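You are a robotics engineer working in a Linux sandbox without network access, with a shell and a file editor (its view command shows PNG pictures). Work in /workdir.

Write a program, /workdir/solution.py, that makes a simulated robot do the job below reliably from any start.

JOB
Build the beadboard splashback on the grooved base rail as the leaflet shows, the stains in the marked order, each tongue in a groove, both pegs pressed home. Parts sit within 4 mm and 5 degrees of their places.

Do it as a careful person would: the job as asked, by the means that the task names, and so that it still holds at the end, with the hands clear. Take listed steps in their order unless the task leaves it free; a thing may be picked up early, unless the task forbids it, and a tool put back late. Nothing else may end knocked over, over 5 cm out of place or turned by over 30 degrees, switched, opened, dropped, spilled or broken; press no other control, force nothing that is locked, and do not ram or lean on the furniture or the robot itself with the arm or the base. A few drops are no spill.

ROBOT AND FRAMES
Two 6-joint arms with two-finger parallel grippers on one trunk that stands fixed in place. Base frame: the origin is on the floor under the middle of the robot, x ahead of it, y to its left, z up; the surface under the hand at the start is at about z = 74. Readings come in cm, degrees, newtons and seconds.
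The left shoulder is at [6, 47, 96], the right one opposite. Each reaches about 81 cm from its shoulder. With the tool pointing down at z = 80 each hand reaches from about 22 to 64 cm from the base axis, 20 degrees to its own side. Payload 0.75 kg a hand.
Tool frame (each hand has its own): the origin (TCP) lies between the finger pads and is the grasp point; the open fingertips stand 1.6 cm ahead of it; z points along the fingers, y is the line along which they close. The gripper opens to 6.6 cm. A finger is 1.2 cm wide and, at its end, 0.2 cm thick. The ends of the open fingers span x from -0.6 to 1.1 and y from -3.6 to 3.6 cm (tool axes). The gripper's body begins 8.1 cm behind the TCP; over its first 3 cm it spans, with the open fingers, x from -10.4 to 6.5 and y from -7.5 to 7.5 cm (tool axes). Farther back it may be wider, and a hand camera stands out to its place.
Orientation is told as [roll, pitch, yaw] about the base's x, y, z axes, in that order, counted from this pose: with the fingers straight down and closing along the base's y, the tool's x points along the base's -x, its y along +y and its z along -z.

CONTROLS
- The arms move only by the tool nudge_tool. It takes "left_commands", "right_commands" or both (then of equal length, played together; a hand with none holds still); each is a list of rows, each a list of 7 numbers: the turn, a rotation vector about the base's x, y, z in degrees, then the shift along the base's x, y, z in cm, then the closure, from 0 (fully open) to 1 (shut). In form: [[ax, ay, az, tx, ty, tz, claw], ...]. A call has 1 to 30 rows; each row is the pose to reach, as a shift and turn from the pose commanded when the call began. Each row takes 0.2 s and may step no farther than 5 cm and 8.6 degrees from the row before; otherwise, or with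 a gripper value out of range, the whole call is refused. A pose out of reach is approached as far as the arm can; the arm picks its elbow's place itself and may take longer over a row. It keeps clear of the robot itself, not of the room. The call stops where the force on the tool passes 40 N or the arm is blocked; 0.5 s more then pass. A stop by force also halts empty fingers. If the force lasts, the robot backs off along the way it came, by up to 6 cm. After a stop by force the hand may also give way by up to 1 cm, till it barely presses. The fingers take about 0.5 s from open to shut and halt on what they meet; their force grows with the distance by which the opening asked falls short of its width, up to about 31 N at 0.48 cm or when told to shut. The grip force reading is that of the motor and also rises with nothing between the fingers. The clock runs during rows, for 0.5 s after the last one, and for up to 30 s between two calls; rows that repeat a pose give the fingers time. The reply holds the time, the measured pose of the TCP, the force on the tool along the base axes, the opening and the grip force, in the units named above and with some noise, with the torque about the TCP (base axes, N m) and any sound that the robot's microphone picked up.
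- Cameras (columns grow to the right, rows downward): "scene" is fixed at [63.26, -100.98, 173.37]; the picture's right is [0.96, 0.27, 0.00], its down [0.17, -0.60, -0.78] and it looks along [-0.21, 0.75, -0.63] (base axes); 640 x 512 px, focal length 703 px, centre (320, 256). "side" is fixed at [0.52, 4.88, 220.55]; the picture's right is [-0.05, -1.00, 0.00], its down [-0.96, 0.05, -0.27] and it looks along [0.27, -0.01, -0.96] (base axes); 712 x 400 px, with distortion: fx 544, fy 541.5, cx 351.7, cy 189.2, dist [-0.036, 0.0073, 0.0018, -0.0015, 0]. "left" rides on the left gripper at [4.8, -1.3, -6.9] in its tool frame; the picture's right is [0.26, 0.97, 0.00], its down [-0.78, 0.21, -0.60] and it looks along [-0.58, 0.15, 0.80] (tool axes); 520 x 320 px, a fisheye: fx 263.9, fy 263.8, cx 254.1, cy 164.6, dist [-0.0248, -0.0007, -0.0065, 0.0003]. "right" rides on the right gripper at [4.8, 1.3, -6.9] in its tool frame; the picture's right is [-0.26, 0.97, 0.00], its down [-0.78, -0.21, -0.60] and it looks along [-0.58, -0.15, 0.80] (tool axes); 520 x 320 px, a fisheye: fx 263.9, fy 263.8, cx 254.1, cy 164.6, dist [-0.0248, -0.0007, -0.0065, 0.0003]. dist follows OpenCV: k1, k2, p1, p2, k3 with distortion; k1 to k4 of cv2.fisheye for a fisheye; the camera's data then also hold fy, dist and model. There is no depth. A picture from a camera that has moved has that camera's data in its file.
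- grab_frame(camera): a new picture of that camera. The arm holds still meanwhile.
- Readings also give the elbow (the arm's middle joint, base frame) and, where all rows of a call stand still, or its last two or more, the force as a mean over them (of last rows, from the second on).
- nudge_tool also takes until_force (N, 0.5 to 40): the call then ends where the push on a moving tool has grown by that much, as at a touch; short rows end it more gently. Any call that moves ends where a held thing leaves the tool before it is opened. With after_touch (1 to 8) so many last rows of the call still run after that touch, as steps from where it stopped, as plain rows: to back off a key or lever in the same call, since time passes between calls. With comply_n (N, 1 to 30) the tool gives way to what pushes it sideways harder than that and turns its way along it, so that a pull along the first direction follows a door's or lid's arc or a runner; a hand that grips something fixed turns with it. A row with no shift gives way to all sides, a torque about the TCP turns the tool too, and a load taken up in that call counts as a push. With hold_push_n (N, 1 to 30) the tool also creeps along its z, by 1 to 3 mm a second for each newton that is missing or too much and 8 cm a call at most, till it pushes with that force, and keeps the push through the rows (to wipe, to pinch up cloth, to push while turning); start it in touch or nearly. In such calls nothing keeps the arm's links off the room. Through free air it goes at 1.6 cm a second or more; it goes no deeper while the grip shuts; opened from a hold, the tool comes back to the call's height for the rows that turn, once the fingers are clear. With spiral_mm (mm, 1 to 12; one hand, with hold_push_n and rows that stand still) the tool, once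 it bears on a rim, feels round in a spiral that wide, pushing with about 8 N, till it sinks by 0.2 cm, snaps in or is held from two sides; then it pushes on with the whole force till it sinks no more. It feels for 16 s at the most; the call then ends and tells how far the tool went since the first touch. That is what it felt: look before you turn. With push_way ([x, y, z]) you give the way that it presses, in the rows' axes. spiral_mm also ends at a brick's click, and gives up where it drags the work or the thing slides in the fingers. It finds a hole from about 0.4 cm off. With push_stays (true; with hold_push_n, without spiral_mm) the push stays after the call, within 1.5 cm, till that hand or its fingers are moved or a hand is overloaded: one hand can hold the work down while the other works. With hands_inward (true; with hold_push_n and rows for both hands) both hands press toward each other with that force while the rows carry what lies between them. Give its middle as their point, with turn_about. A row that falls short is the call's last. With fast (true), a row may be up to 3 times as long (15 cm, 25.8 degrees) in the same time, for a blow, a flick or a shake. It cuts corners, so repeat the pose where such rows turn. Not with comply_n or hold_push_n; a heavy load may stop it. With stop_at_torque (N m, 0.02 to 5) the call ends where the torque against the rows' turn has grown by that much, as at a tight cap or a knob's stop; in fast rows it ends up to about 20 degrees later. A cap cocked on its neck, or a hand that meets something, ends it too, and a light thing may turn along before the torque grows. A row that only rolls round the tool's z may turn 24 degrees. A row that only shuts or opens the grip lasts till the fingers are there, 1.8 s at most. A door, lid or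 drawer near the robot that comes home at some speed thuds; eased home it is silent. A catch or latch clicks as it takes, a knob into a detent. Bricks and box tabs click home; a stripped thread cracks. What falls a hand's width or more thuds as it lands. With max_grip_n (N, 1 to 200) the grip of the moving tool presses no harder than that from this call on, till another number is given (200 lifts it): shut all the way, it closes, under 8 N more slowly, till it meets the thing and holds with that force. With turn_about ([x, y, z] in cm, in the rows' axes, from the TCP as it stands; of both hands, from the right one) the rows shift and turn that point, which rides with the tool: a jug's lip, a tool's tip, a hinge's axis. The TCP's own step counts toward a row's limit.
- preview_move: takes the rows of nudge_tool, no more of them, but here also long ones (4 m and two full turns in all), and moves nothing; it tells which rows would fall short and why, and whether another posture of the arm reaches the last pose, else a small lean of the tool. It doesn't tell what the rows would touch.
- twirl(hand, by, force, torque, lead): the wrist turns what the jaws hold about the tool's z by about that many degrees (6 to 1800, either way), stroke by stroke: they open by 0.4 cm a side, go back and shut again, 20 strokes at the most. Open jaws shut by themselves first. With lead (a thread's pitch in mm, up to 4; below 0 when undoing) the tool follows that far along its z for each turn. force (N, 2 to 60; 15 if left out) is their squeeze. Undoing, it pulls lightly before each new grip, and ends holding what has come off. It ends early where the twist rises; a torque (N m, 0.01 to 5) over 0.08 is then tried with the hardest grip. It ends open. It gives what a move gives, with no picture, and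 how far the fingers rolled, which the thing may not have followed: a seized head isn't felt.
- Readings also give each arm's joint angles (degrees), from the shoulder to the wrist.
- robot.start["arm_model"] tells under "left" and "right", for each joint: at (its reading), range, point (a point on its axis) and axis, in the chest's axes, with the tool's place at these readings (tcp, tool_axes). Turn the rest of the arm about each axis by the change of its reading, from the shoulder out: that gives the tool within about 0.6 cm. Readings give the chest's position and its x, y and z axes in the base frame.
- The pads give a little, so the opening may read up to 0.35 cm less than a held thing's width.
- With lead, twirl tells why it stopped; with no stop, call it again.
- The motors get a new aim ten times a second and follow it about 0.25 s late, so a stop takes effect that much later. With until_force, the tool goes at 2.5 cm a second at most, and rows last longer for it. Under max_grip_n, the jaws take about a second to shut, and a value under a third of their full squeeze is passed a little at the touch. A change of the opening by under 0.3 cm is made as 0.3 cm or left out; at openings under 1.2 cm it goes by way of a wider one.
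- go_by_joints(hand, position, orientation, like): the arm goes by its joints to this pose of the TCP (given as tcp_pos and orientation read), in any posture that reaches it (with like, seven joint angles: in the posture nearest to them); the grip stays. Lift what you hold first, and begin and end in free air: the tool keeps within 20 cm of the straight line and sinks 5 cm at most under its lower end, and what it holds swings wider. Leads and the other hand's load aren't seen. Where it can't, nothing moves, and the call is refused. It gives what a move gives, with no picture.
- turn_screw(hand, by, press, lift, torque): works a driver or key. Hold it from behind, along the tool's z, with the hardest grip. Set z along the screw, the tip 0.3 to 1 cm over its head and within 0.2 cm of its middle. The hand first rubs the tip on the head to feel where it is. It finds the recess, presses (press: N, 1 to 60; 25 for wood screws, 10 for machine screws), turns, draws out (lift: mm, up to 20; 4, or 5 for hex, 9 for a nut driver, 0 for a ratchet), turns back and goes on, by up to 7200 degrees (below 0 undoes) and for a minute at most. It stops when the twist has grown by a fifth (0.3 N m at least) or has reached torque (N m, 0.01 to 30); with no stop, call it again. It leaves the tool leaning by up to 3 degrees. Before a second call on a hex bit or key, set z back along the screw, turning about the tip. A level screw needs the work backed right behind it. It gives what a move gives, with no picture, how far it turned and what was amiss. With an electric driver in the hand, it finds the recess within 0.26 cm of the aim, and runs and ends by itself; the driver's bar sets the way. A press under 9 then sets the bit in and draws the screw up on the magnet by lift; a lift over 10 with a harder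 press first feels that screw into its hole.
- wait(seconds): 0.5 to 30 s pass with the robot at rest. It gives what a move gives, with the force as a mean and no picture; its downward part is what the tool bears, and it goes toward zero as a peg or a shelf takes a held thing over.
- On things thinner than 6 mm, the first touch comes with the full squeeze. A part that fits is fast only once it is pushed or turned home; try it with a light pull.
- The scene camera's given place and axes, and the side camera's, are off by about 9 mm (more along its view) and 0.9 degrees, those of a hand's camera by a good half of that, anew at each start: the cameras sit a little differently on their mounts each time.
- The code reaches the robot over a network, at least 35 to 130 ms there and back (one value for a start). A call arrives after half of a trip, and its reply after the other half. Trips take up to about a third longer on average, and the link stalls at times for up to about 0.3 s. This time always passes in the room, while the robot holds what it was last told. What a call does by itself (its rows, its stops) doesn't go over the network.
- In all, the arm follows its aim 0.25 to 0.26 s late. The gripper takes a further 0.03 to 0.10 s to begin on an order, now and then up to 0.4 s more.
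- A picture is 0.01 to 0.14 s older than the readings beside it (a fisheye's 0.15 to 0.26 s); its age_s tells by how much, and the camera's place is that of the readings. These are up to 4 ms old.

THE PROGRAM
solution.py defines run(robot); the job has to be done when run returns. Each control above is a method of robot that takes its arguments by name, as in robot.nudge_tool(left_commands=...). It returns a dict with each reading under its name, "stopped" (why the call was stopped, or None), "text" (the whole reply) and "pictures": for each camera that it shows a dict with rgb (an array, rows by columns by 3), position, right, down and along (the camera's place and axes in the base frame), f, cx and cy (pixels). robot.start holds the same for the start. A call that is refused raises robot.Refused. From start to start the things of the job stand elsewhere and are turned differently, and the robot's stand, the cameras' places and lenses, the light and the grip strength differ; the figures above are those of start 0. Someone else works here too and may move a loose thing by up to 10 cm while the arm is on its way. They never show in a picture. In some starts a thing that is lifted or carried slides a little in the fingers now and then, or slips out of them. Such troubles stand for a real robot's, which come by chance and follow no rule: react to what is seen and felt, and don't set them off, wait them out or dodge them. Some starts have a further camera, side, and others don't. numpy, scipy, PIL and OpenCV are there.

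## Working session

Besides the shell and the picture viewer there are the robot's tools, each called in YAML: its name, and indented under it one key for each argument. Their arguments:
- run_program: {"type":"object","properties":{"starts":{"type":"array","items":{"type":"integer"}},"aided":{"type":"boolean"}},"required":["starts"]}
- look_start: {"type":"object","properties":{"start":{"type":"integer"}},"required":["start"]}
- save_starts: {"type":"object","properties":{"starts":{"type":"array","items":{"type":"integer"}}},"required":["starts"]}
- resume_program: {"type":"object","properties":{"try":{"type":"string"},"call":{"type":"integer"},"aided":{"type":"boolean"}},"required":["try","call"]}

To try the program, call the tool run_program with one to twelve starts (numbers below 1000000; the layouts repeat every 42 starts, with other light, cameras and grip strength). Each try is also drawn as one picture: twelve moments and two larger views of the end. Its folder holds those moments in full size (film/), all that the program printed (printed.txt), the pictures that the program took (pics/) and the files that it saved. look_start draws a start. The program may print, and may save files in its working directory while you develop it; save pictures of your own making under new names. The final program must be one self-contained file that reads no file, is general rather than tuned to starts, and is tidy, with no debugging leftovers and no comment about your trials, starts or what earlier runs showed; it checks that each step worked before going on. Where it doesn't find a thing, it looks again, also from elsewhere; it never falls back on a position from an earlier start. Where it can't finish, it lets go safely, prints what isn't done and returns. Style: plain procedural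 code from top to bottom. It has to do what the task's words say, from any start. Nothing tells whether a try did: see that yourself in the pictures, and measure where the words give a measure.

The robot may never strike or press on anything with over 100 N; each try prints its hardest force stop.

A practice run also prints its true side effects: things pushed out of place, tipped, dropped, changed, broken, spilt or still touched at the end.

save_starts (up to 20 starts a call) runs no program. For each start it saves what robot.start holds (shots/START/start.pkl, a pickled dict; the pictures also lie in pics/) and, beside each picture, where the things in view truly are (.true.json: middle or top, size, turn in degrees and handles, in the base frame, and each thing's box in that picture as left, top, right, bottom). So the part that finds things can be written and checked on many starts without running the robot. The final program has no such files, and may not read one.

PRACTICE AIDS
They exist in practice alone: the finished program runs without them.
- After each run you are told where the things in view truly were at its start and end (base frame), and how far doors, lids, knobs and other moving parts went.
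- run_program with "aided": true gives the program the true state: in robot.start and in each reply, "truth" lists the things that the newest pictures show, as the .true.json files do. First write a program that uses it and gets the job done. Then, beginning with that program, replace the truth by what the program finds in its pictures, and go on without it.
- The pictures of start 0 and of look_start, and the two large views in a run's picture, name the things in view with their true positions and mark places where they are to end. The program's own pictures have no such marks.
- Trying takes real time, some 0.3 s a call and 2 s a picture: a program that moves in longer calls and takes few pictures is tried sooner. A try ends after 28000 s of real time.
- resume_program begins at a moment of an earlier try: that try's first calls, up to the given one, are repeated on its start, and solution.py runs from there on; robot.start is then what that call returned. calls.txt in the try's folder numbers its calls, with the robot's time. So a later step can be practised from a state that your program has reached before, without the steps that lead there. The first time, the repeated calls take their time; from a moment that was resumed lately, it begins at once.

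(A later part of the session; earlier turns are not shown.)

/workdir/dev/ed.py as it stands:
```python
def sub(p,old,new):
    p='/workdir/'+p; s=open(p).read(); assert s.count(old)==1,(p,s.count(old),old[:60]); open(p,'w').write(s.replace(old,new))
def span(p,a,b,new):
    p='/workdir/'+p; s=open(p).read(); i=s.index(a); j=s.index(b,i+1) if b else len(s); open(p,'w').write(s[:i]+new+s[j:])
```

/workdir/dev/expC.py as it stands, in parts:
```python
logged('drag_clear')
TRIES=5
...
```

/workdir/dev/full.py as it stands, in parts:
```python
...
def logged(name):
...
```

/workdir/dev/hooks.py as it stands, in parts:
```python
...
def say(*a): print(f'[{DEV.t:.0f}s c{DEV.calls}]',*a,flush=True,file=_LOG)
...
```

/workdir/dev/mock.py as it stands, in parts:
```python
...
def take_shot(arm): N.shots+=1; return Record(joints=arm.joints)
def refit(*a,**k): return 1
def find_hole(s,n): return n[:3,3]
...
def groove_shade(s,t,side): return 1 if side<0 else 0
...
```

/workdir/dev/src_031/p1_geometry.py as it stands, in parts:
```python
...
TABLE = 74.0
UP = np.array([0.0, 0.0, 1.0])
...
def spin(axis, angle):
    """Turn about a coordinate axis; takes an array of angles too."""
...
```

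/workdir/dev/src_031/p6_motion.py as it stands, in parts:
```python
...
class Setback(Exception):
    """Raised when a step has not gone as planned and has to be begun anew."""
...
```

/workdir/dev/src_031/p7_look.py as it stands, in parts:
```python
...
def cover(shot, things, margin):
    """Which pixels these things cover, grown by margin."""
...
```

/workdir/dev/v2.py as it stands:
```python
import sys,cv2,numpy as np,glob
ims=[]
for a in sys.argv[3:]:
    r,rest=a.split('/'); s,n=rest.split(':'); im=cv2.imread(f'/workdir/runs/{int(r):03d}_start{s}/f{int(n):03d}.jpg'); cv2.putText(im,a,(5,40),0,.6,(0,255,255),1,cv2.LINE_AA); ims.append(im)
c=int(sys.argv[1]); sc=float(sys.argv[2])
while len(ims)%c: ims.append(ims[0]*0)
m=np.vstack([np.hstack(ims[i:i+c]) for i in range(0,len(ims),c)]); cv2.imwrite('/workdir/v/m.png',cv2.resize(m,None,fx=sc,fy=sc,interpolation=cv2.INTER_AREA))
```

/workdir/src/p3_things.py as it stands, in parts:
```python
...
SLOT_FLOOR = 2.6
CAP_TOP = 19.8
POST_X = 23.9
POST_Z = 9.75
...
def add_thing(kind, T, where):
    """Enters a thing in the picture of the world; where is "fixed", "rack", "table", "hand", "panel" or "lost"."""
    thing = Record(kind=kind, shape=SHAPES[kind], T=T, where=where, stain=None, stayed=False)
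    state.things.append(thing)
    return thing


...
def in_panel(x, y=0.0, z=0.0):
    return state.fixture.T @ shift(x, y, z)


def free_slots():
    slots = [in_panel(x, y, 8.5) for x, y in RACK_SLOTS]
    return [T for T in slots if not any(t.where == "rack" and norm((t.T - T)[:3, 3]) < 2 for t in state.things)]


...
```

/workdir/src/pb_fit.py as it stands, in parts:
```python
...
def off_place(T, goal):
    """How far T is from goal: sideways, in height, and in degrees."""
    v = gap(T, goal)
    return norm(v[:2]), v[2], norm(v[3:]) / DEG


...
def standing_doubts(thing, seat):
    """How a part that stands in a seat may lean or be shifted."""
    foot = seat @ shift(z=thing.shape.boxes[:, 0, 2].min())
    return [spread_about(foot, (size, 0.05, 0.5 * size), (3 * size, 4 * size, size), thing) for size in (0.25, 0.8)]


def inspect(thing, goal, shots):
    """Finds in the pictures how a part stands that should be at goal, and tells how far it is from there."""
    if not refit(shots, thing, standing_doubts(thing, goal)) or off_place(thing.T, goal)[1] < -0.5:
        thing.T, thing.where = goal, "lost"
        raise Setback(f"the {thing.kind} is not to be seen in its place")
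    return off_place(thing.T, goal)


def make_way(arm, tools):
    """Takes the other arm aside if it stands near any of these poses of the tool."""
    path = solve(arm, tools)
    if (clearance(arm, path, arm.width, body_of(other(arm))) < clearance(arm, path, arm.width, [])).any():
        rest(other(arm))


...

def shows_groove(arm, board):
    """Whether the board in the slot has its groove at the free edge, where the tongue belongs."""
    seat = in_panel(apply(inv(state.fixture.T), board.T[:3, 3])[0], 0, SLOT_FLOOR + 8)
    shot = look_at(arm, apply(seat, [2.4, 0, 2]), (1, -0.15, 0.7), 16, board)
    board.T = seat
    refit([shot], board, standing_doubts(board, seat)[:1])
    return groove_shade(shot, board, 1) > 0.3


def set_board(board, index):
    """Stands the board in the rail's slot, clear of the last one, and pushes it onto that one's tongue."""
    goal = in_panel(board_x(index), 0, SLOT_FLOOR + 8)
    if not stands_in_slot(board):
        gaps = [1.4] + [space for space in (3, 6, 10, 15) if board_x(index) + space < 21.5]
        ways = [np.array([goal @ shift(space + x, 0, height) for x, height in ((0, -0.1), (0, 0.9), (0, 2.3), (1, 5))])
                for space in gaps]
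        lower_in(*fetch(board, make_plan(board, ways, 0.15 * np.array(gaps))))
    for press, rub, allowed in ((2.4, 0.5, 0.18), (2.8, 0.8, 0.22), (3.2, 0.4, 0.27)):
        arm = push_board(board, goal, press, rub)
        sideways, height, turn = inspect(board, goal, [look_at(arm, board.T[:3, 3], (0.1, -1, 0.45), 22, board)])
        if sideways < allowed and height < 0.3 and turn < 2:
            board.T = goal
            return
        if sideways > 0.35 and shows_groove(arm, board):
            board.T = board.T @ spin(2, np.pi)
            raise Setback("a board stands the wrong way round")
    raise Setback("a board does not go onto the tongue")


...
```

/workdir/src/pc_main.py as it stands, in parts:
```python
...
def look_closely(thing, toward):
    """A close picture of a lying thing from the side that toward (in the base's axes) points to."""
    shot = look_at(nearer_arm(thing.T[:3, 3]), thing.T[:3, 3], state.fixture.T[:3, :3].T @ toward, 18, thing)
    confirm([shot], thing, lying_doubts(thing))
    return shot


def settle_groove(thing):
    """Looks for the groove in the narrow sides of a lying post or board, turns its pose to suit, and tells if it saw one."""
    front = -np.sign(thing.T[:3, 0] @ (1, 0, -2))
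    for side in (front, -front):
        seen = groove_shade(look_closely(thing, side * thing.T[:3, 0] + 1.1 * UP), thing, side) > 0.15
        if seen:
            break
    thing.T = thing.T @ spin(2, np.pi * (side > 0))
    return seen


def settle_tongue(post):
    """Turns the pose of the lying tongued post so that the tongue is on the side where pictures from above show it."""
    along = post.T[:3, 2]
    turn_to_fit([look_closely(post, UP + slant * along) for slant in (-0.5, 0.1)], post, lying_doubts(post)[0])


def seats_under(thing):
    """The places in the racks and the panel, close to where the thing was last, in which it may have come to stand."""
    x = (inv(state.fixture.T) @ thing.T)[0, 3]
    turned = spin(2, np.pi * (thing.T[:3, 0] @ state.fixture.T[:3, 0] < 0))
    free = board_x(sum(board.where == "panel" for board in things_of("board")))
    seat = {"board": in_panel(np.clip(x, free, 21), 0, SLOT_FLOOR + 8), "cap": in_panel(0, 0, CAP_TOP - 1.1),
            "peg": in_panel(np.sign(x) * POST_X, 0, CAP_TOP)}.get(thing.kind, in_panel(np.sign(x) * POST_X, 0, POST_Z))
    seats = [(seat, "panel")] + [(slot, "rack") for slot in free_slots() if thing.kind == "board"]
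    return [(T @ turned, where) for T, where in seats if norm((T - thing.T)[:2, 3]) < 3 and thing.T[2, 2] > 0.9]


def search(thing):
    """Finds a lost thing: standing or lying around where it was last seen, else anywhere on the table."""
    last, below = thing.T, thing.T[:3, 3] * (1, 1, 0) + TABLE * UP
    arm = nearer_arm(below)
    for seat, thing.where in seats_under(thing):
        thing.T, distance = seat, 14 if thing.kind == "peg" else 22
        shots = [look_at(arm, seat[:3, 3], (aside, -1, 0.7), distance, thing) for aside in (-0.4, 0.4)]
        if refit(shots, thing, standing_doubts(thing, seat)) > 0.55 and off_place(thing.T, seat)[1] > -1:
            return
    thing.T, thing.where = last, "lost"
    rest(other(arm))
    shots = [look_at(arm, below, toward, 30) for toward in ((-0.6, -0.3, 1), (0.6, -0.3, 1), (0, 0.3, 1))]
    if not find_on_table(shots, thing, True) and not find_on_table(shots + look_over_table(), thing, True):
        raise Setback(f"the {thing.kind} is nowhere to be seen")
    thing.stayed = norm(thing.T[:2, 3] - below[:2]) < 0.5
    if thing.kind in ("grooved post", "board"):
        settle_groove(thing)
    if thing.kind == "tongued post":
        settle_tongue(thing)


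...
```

View /workdir/v/m.png

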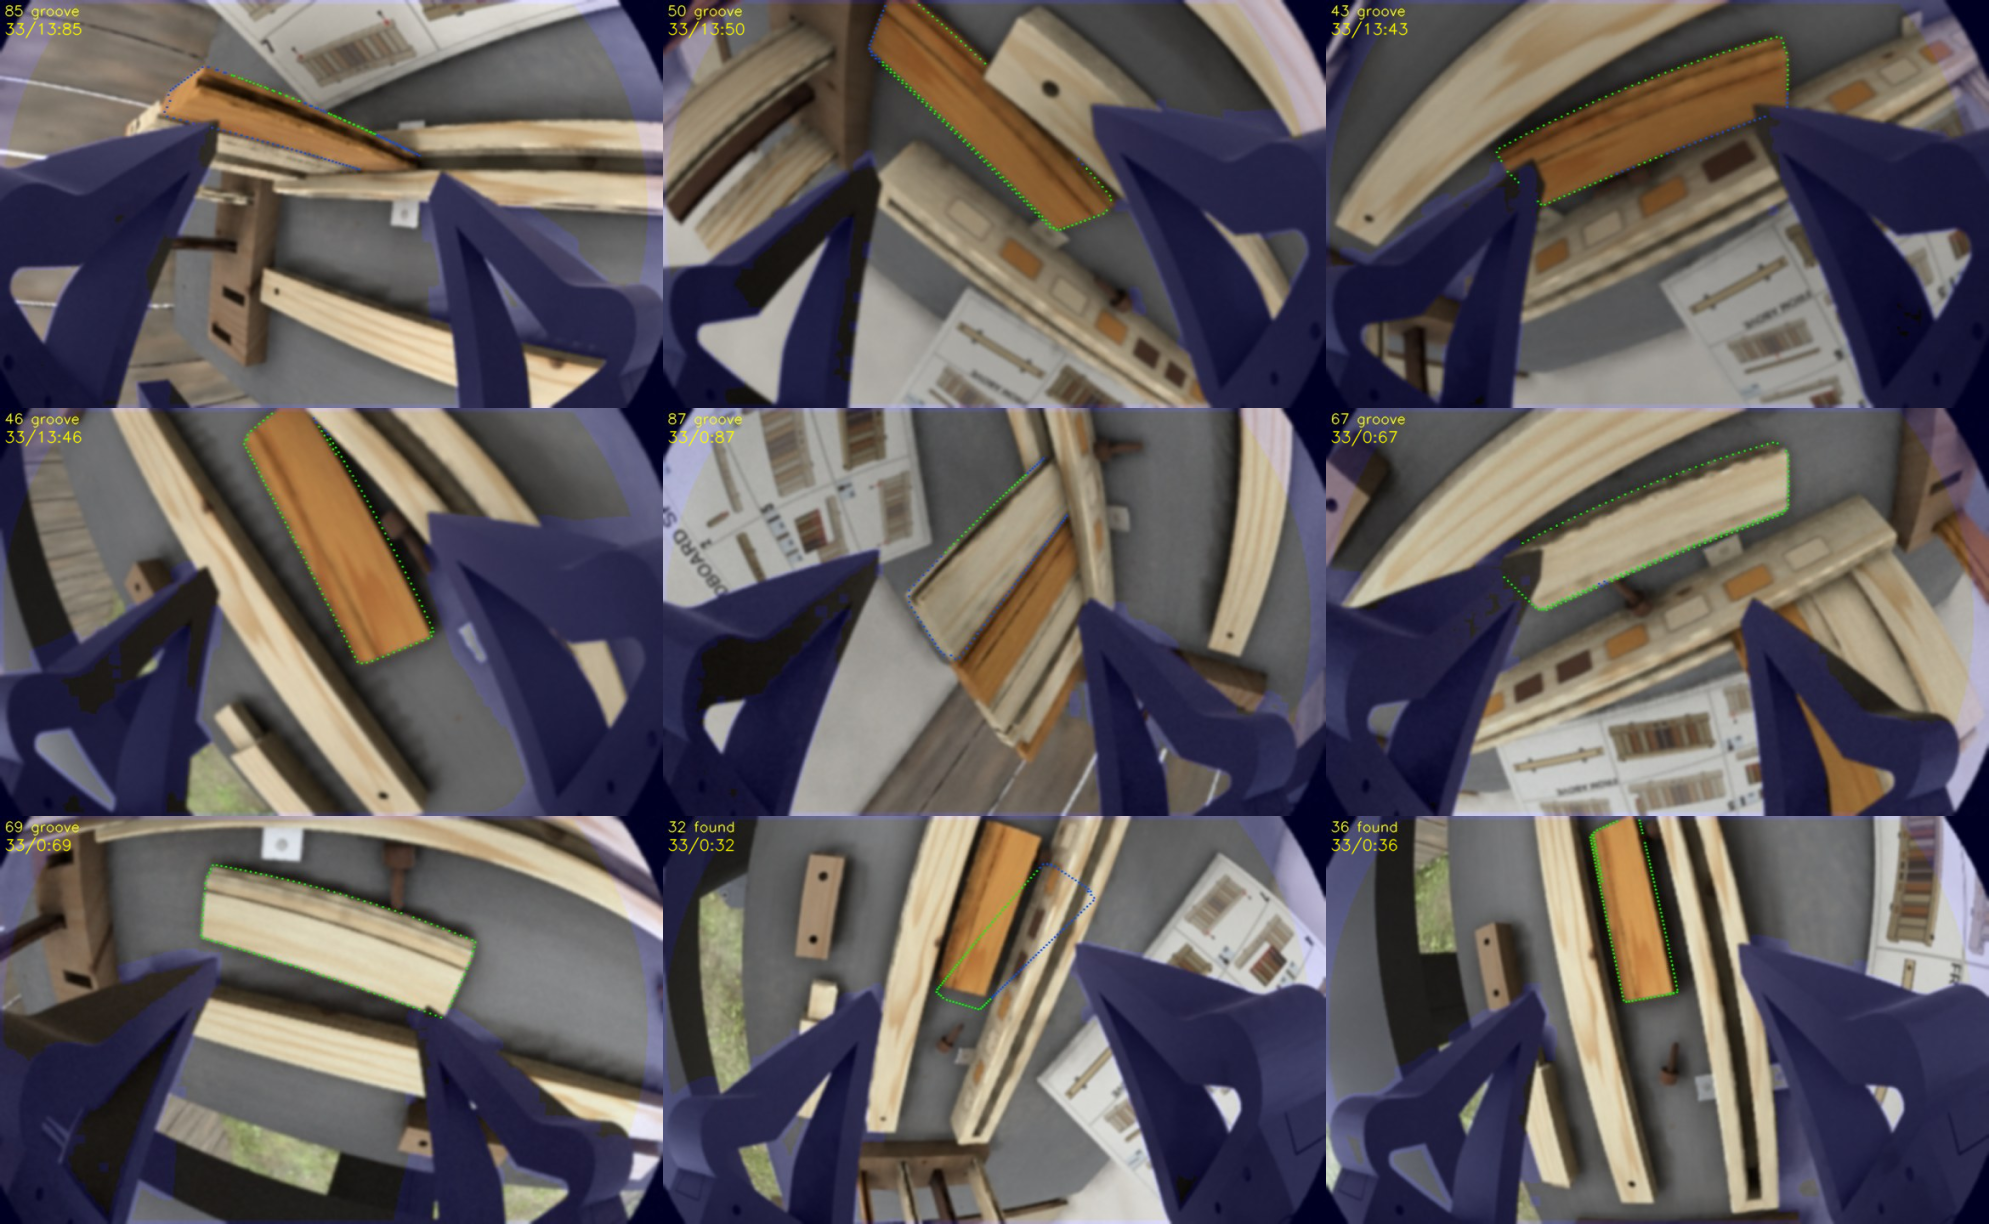

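```bash
cd /workdir; awk '/^\[1(1[0-9]|2[0-9]|3[0-9]|4[0-7])[0-9]s/' runs/033_start0/log.txt | grep "inspect\|STOP\|rub\|come_up\|pick_up\|fit board panel\|shut" | sed 's/ c[0-9]*\]/]/' | cut -c1-110 | awk 'NR<6 || NR>28' | head -50; python3 dev/v2.py 3 0.8 33/0:106 33/0:110 33/0:122; grep -h "inspect board" runs/031_start153/log.txt | cut -c1-60 | sed -n 1,22p | tr '\n' ' '
```

```text
[1102s] fit board panel [85] 0.99 L91 [ 0.51  0.04 -0.01 -0.27 -0.01  0.  ]
[1102s] inspect board [ 0.52 -0.01  0.27]
[1107s] fit board panel [86] 0.52 L85 [ 0.22  0.02 -0.02 -0.08 -0.24 -0.01]
[1115s]   come_up left -0.05 [ 5.1 -9.9 -6. ]
[1122s]   rub 1.1242115285730385 9.796982257904402
[1261s]   come_up left 0.10 [  7.6 -11.4  -5.3]
[1268s]   rub 0.8747263227012302 11.298589092623299
[1275s] fit board panel [103] 0.97 L91 [ 0.48  0.04  0.01 -0.25 -0.15  0.  ]
[1275s] inspect board [0.48 0.01 0.29]
[1278s] fit board panel [104] 0.75 L80 [ 0.43  0.14  0.21 -0.9   1.01  0.03]
[1300s]   come_up right 0.08 [-9.1 -8.   3.5]
[1303s] STOP stopped in row 13 (right hand): the force on the tool passed its limit at 4 [[42.0, 60.0, 0.0, 59
[1303s]   rub -0.037853933816172004 3.7937770848262966
[1313s] fit board panel [106] 0.60 L91 [ 0.47 -0.    0.01  0.02  0.12  0.  ]
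[1313s] fit board panel [107] 0.59 L90 [ 0.4   0.33  0.06 -2.35 -0.52  0.01]
[1313s] inspect board [0.5  0.01 0.13]
[1321s] fit board panel [108] 0.34 L68 [ 0.04 -0.04 -0.    0.26  0.08  0.03]
[1344s]   come_up left 0.25 [  6.5 -12.2  -3.7]
[1350s]   rub 3.011875514023762 9.414932317462098
[1358s] fit board panel [110] 0.54 L91 [ 0.51 -0.    0.01  0.03 -0.02  0.  ]
[1358s] fit board panel [111] 0.67 L89 [ 0.45  0.35 -0.29 -2.44 -0.79  0.01]
[1358s] inspect board [ 0.57 -0.29  2.57]
[1363s] fit board panel [112] 0.44 L88 [ 0.07 -0.02  0.01  0.13  0.02  0.02]
[1385s]   come_up left 0.11 [  7.1 -12.1  -4.3]
[1391s]   rub 2.568406981800296 9.416312885112776
[1397s] fit board panel [114] 0.52 L90 [ 0.52  0.01 -0.01 -0.02  0.03  0.  ]
[1397s] fit board panel [115] 0.56 L86 [ 0.48  0.25 -0.03 -1.79 -0.65  0.01]
[1397s] inspect board [ 0.52 -0.01  0.04]
[1402s] fit board panel [116] 0.40 L85 [ 0.55  0.05  0.   -0.22  0.39 -0.01]
[1418s]   come_up right 0.05 [-9.  -8.8  4. ]
[1424s]   rub 2.6433373058653467 0.10299096405057262
[1434s] fit board panel [118] 0.59 L90 [ 0.51 -0.01 -0.1   0.05  0.01  0.  ]
[1434s] fit board panel [119] 0.72 L85 [ 0.46  0.3  -0.25 -2.09 -0.65  0.01]
[1434s] inspect board [ 0.55 -0.25  2.19]
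[1443s] fit board panel [120] 0.44 L68 [-0.07 -0.19 -0.    1.14 -0.11  0.03]
[1449s] > pick_up left board/bare@[-10.5  -0.2  10.6] .
[1460s] fit board panel [122] 0.67 L42 [ 0.01 -0.22 -0.    0.43  0.01  0.04]
[1468s]   !! pick_up Setback the fingers missed the board ['pick_up:1607', 'close_on:1572']
[1478s] > pick_up right board/honey@[ 34.5 -19.7   8.5] .
[394s c160] inspect board [ 0.13 -0.01  0.64] [459s c188] inspect board [ 0.03 -0.01  0.02] [528s c217] inspect board [0.07 0.03 0.62] [601s c245] inspect board [ 0.08 -0.    0.58] [679s c276] inspect board [0.36 0.04 0.08] [714s c287] inspect board [0.4  0.08 2.78] [749s c298] inspect board [0.33 0.06 0.21] [790s c310] inspect board [0.35 0.07 2.4 ] [821s c320] inspect board [0.37 0.06 0.15] [855s c331] inspect board [0.32 0.08 0.1 ] [892s c342] inspect board [0.12 0.07 0.69] [956s c371] inspect board [ 0.3  -0.01  0.09] [988s c381] inspect board [0.09 0.   0.24] [1063s c410] inspect board [ 0.05 -0.05  0.02] [1153s c441] inspect board [0.34 0.01 0.13] [1196s c451] inspect board [0.02 0.03 0.1 ] [1326s c500] inspect board [0.09 0.01 0.35] [1415s c540] inspect board [ 0.06 -0.1   0.33] 
```

View /workdir/v/m.png

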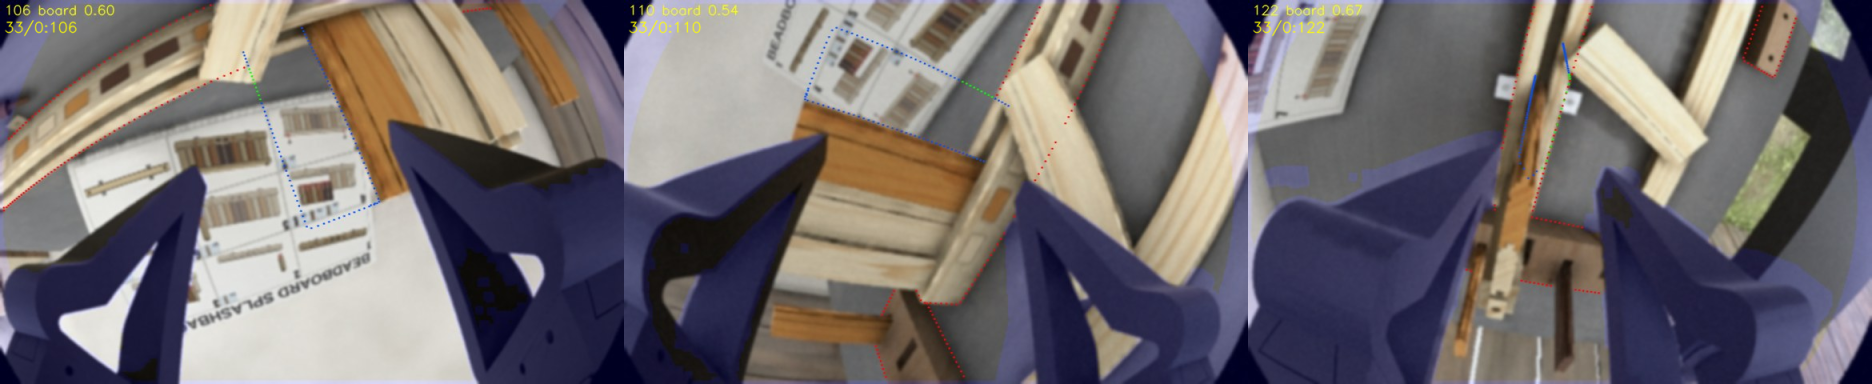

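```bash
cd /workdir; cat > dev/st1.py <<'E'
import re,glob,sys,collections,numpy as np
sh=collections.defaultdict(list); pushes=collections.Counter()
for f in sum([glob.glob(f'runs/{r}_*/log.txt') for r in sys.argv[1:]],[]):
    last=[]; n=0
    for l in open(f):
        m=re.search(r'fit (.*) panel \[.*?\] (\S+) L(\d+)',l)
        if m: last.append(float(m[2]))
        elif 'inspect' in l and '!!' not in l and last:
            k=l.split('inspect ')[1].split(' [')[0]; sh[k].append((max(last),f[5:-8],l.split(']')[0])); n+=k=='board'; last=[]
        else: last=[]
        if 'saved' in l and n: pushes[n]+=1; n=0
for k,v in sh.items():
    v.sort(); print(k,len(v),np.percentile([x[0] for x in v],[5,25,50]).round(2),v[:4])
print(sorted(pushes.items()))
E
python3 dev/st1.py 028 031 025 023 | cut -c1-260
```

```text
tongued post 27 [0.68 0.8  0.89] [(0.45, '025_start44', '[784s c317'), (0.66, '025_start83', '[315s c131'), (0.71, '028_start108', '[446s c195'), (0.75, '025_start66', '[1072s c456')]
board 358 [0.62 0.93 0.96] [(0.47, '028_start88', '[830s c327'), (0.48, '025_start44', '[1286s c527'), (0.5, '025_start59', '[783s c327'), (0.54, '028_start92', '[1656s c658')]
grooved post 26 [0.83 0.88 0.91] [(0.63, '023_start3', '[1243s c543'), (0.82, '031_start154', '[1624s c629'), (0.86, '028_start104', '[1393s c565'), (0.86, '028_start92', '[2147s c844')]
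cap 26 [0.77 0.83 0.9 ] [(0.73, '025_start59', '[1301s c552'), (0.76, '023_start48', '[1397s c586'), (0.8, '031_start154', '[1693s c658'), (0.81, '028_start91', '[1162s c471')]
peg 70 [0.79 0.95 0.98] [(0.55, '025_start59', '[1367s c580'), (0.62, '025_start44', '[1896s c786'), (0.75, '031_start153', '[1879s c821'), (0.76, '023_start43', '[1862s c756')]
[(1, 198), (2, 55), (3, 8), (4, 1), (5, 3), (7, 1)]
```

```bash
cd /workdir; grep -h -B2 "830s c327. inspect" runs/028_start88/log.txt | cut -c1-100; grep -h -B2 "1656s c658. inspect" runs/028_start92/log.txt| cut -c1-100; grep -h -B2 "783s c327. inspect" runs/025_start59/log.txt| cut -c1-100;  for a in "028_start88 830s.c327" "028_start92 1656s.c658" "025_start59 783s.c327"; do set -- $a; grep "$2. fit" runs/$1/log.txt | head -1 | sed -E "s/.*panel \[([0-9]+).*/${1:1:2}\/${1#*start}:\1/"; done > /tmp/l; python3 dev/v2.py 3 0.8 $(cat /tmp/l)
```

```text
[830s c327] fit board panel [97] 0.46 L43 [-0.08 -0.03 -0.09  0.21  0.08 -0.  ]
[830s c327] fit board panel [98] 0.47 L43 [-0.08 -0.04 -0.13  0.3   0.19 -0.  ]
[830s c327] inspect board [ 0.08 -0.09  0.23]
[1656s c658] fit board panel [164] 0.54 L67 [-0.06  0.   -0.07 -0.01  0.11 -0.  ]
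[1656s c658] fit board panel [165] 0.53 L66 [-0.06  0.01 -0.07 -0.05  0.11  0.  ]
[1656s c658] inspect board [ 0.06 -0.07  0.11]
[783s c327] fit board panel [71] 0.50 L69 [ 0.02  0.04  0.06 -0.22 -0.15  0.02]
[783s c327] fit board panel [72] 0.49 L69 [ 0.05  0.    0.11 -0.05 -0.06  0.17]
[783s c327] inspect board [0.04 0.06 0.27]
```

View /workdir/v/m.png

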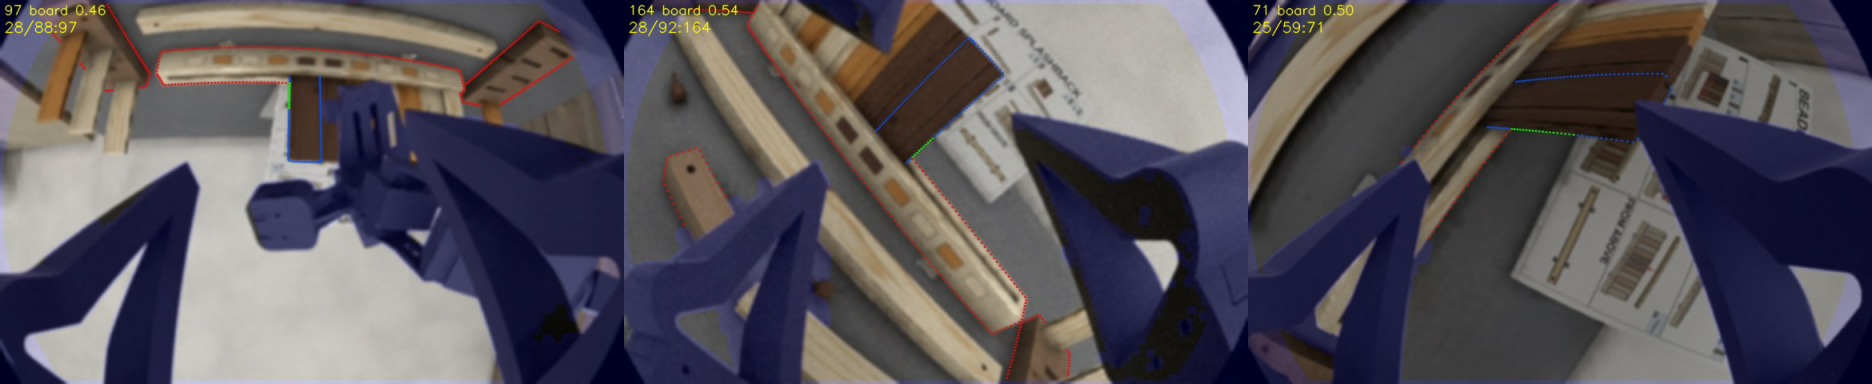

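```bash
cd /workdir; cat > /tmp/e2.py <<'E'
exec(open('/workdir/dev/ed.py').read())
span('src/pb_fit.py','def inspect(thing, goal, shots):','def make_way(','''def fit_at_seat(shots, thing, seat):
    """Fits a part that should stand at the seat to the pictures, and tells how well it fits: 0 if they do not show it there."""
    share = refit(shots, thing, standing_doubts(thing, seat))
    wood = np.concatenate([shot.wood[cover(shot, [thing], -0.1) & (shot.usable > 0)] for shot in shots])
    return share if off_place(thing.T, seat)[1] > -0.5 and (share > 0.75 or wood.sum() > 0.55 * wood.size) else 0.0


def inspect(thing, goal, shots):
    """Finds in the pictures how a part stands that should be at goal, and tells how far it is from there."""
    if not fit_at_seat(shots, thing, goal):
        thing.T, thing.where = goal, "lost"
        raise Setback(f"the {thing.kind} is not to be seen in its place")
    return off_place(thing.T, goal)


''')
span('src/pb_fit.py','def shows_groove(','def set_board(','')
sub('src/pb_fit.py','''        if sideways > 0.35 and shows_groove(arm, board):
            board.T = board.T @ spin(2, np.pi)
            raise Setback("a board stands the wrong way round")
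''','''    if board.has_fallen and sideways > 0.35:
        board.T = board.T @ spin(2, np.pi)
        raise Setback("a board that has fallen seems to stand the wrong way round")
''')
sub('src/p3_things.py','stain=None, stayed=False)','stain=None, stayed=False, has_fallen=False)')
span('src/pc_main.py','    for side in (front, -front):','def settle_tongue(','''    shades = {}
    for side in (front, -front):
        shades[side] = groove_shade(look_closely(thing, side * thing.T[:3, 0] + 1.1 * UP), thing, side)
        if shades[side] > 0.5:
            break
    thing.T = thing.T @ spin(2, np.pi * (max(shades, key=shades.get) > 0))
    return max(shades.values()) > 0.15


''')
span('src/pc_main.py','    seat = {"board": in_panel','    return [(T @ turned','''    end = np.sign(x) * POST_X
    places = {"board": [(np.clip(x, free, 21), 0, SLOT_FLOOR + 8)], "cap": [(0, 0, CAP_TOP - 1.1)],
              "peg": [(end, 0, CAP_TOP - 0.7), (end, 0, CAP_TOP + 0.7)]}.get(thing.kind, [(end, 0, POST_Z)])
    seats = [(in_panel(*place), "panel") for place in places] + [(T, "rack") for T in free_slots() if thing.kind == "board"]
''')
sub('src/pc_main.py','if refit(shots, thing, standing_doubts(thing, seat)) > 0.55 and off_place(thing.T, seat)[1] > -1:','if fit_at_seat(shots, thing, seat) > 0.55:')
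sub('src/pc_main.py','''    thing.stayed = norm(thing.T[:2, 3] - below[:2]) < 0.5
''','''    thing.stayed = norm(thing.T[:2, 3] - below[:2]) < 0.5
    thing.has_fallen |= last[2, 3] > TABLE + 4
''')
E
python3 /tmp/e2.py; grep -h "groove -\?1" runs/028_*/log.txt runs/031_*/log.txt | awk '$1+0==0{t=substr($1,2)+0; if(t<150) print $5}' | sort -n | awk '{printf "%.2f ",$1}'; cat >> dev/full.py <<'E'
_fas=fit_at_seat
def fit_at_seat(shots,thing,seat):
    r=_fas(shots,thing,seat); w=np.concatenate([s.wood[cover(s,[thing],-.1)&(s.usable>0)] for s in shots]); say('  wood',thing.kind,thing.stain,f'{r:.2f} {w.mean():.2f}',w.size); return r
logged('drag_clear')
E
sed -i "s/^logged('drag_clear')$//" dev/expC.py; sed -i 's/^def refit(\*a,\*\*k): return 1/def refit(*a,**k): return 1\ndef fit_at_seat(*a): return 1/' dev/mock.py;  dev/mockall.sh 2 17 | cut -c1-300
```

```text
0.21 0.28 0.30 0.31 0.36 0.37 0.38 0.39 0.42 0.43 0.43 0.44 0.45 0.45 0.46 0.47 0.49 0.50 0.51 0.52 0.52 17 (5, 5) OK SW l sw[-14.   7.] RA parkG l parkG l|P r l|l|l|l|r g15|l g3|r g3|r|r|l r g3|r|P l r|C lr|G l|G r 485 97 57s 235
2 (10, -10) OK parkC r SW r sw[9. 7.] RA parkG r SW r sw[ 0. -7.] sw[-3. -6.] RA parkG r|P r l|l g3|l g3|l r g6|r g6|l r|r|r|r|l r g3|r|P r l r|C lr|G l|G r 555 117 90s 191
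```

```bash
cd /workdir; python3 - <<'E'
exec(open('/workdir/dev/ed.py').read())
sub('src/pc_main.py','if shades[side] > 0.5:','if shades[side] > (0.5 if thing.kind == "board" else 0.15):')
E
dev/mk.sh dev/full.py; cat > dev/chk.py <<'E'
import re,sys,glob
for d in sorted(glob.glob(f'runs/{sys.argv[1]}_*')):
    L=open(d+'/log.txt').read().split('\n')
    print(d[5:],L[-2][:22],'|'.join(re.sub(r' c\d+\]\s+!! \S+ \S+| \[.*','',l)[1:50] for l in L if '!!' in l)[:400])
E
```

```text
(no output)
```

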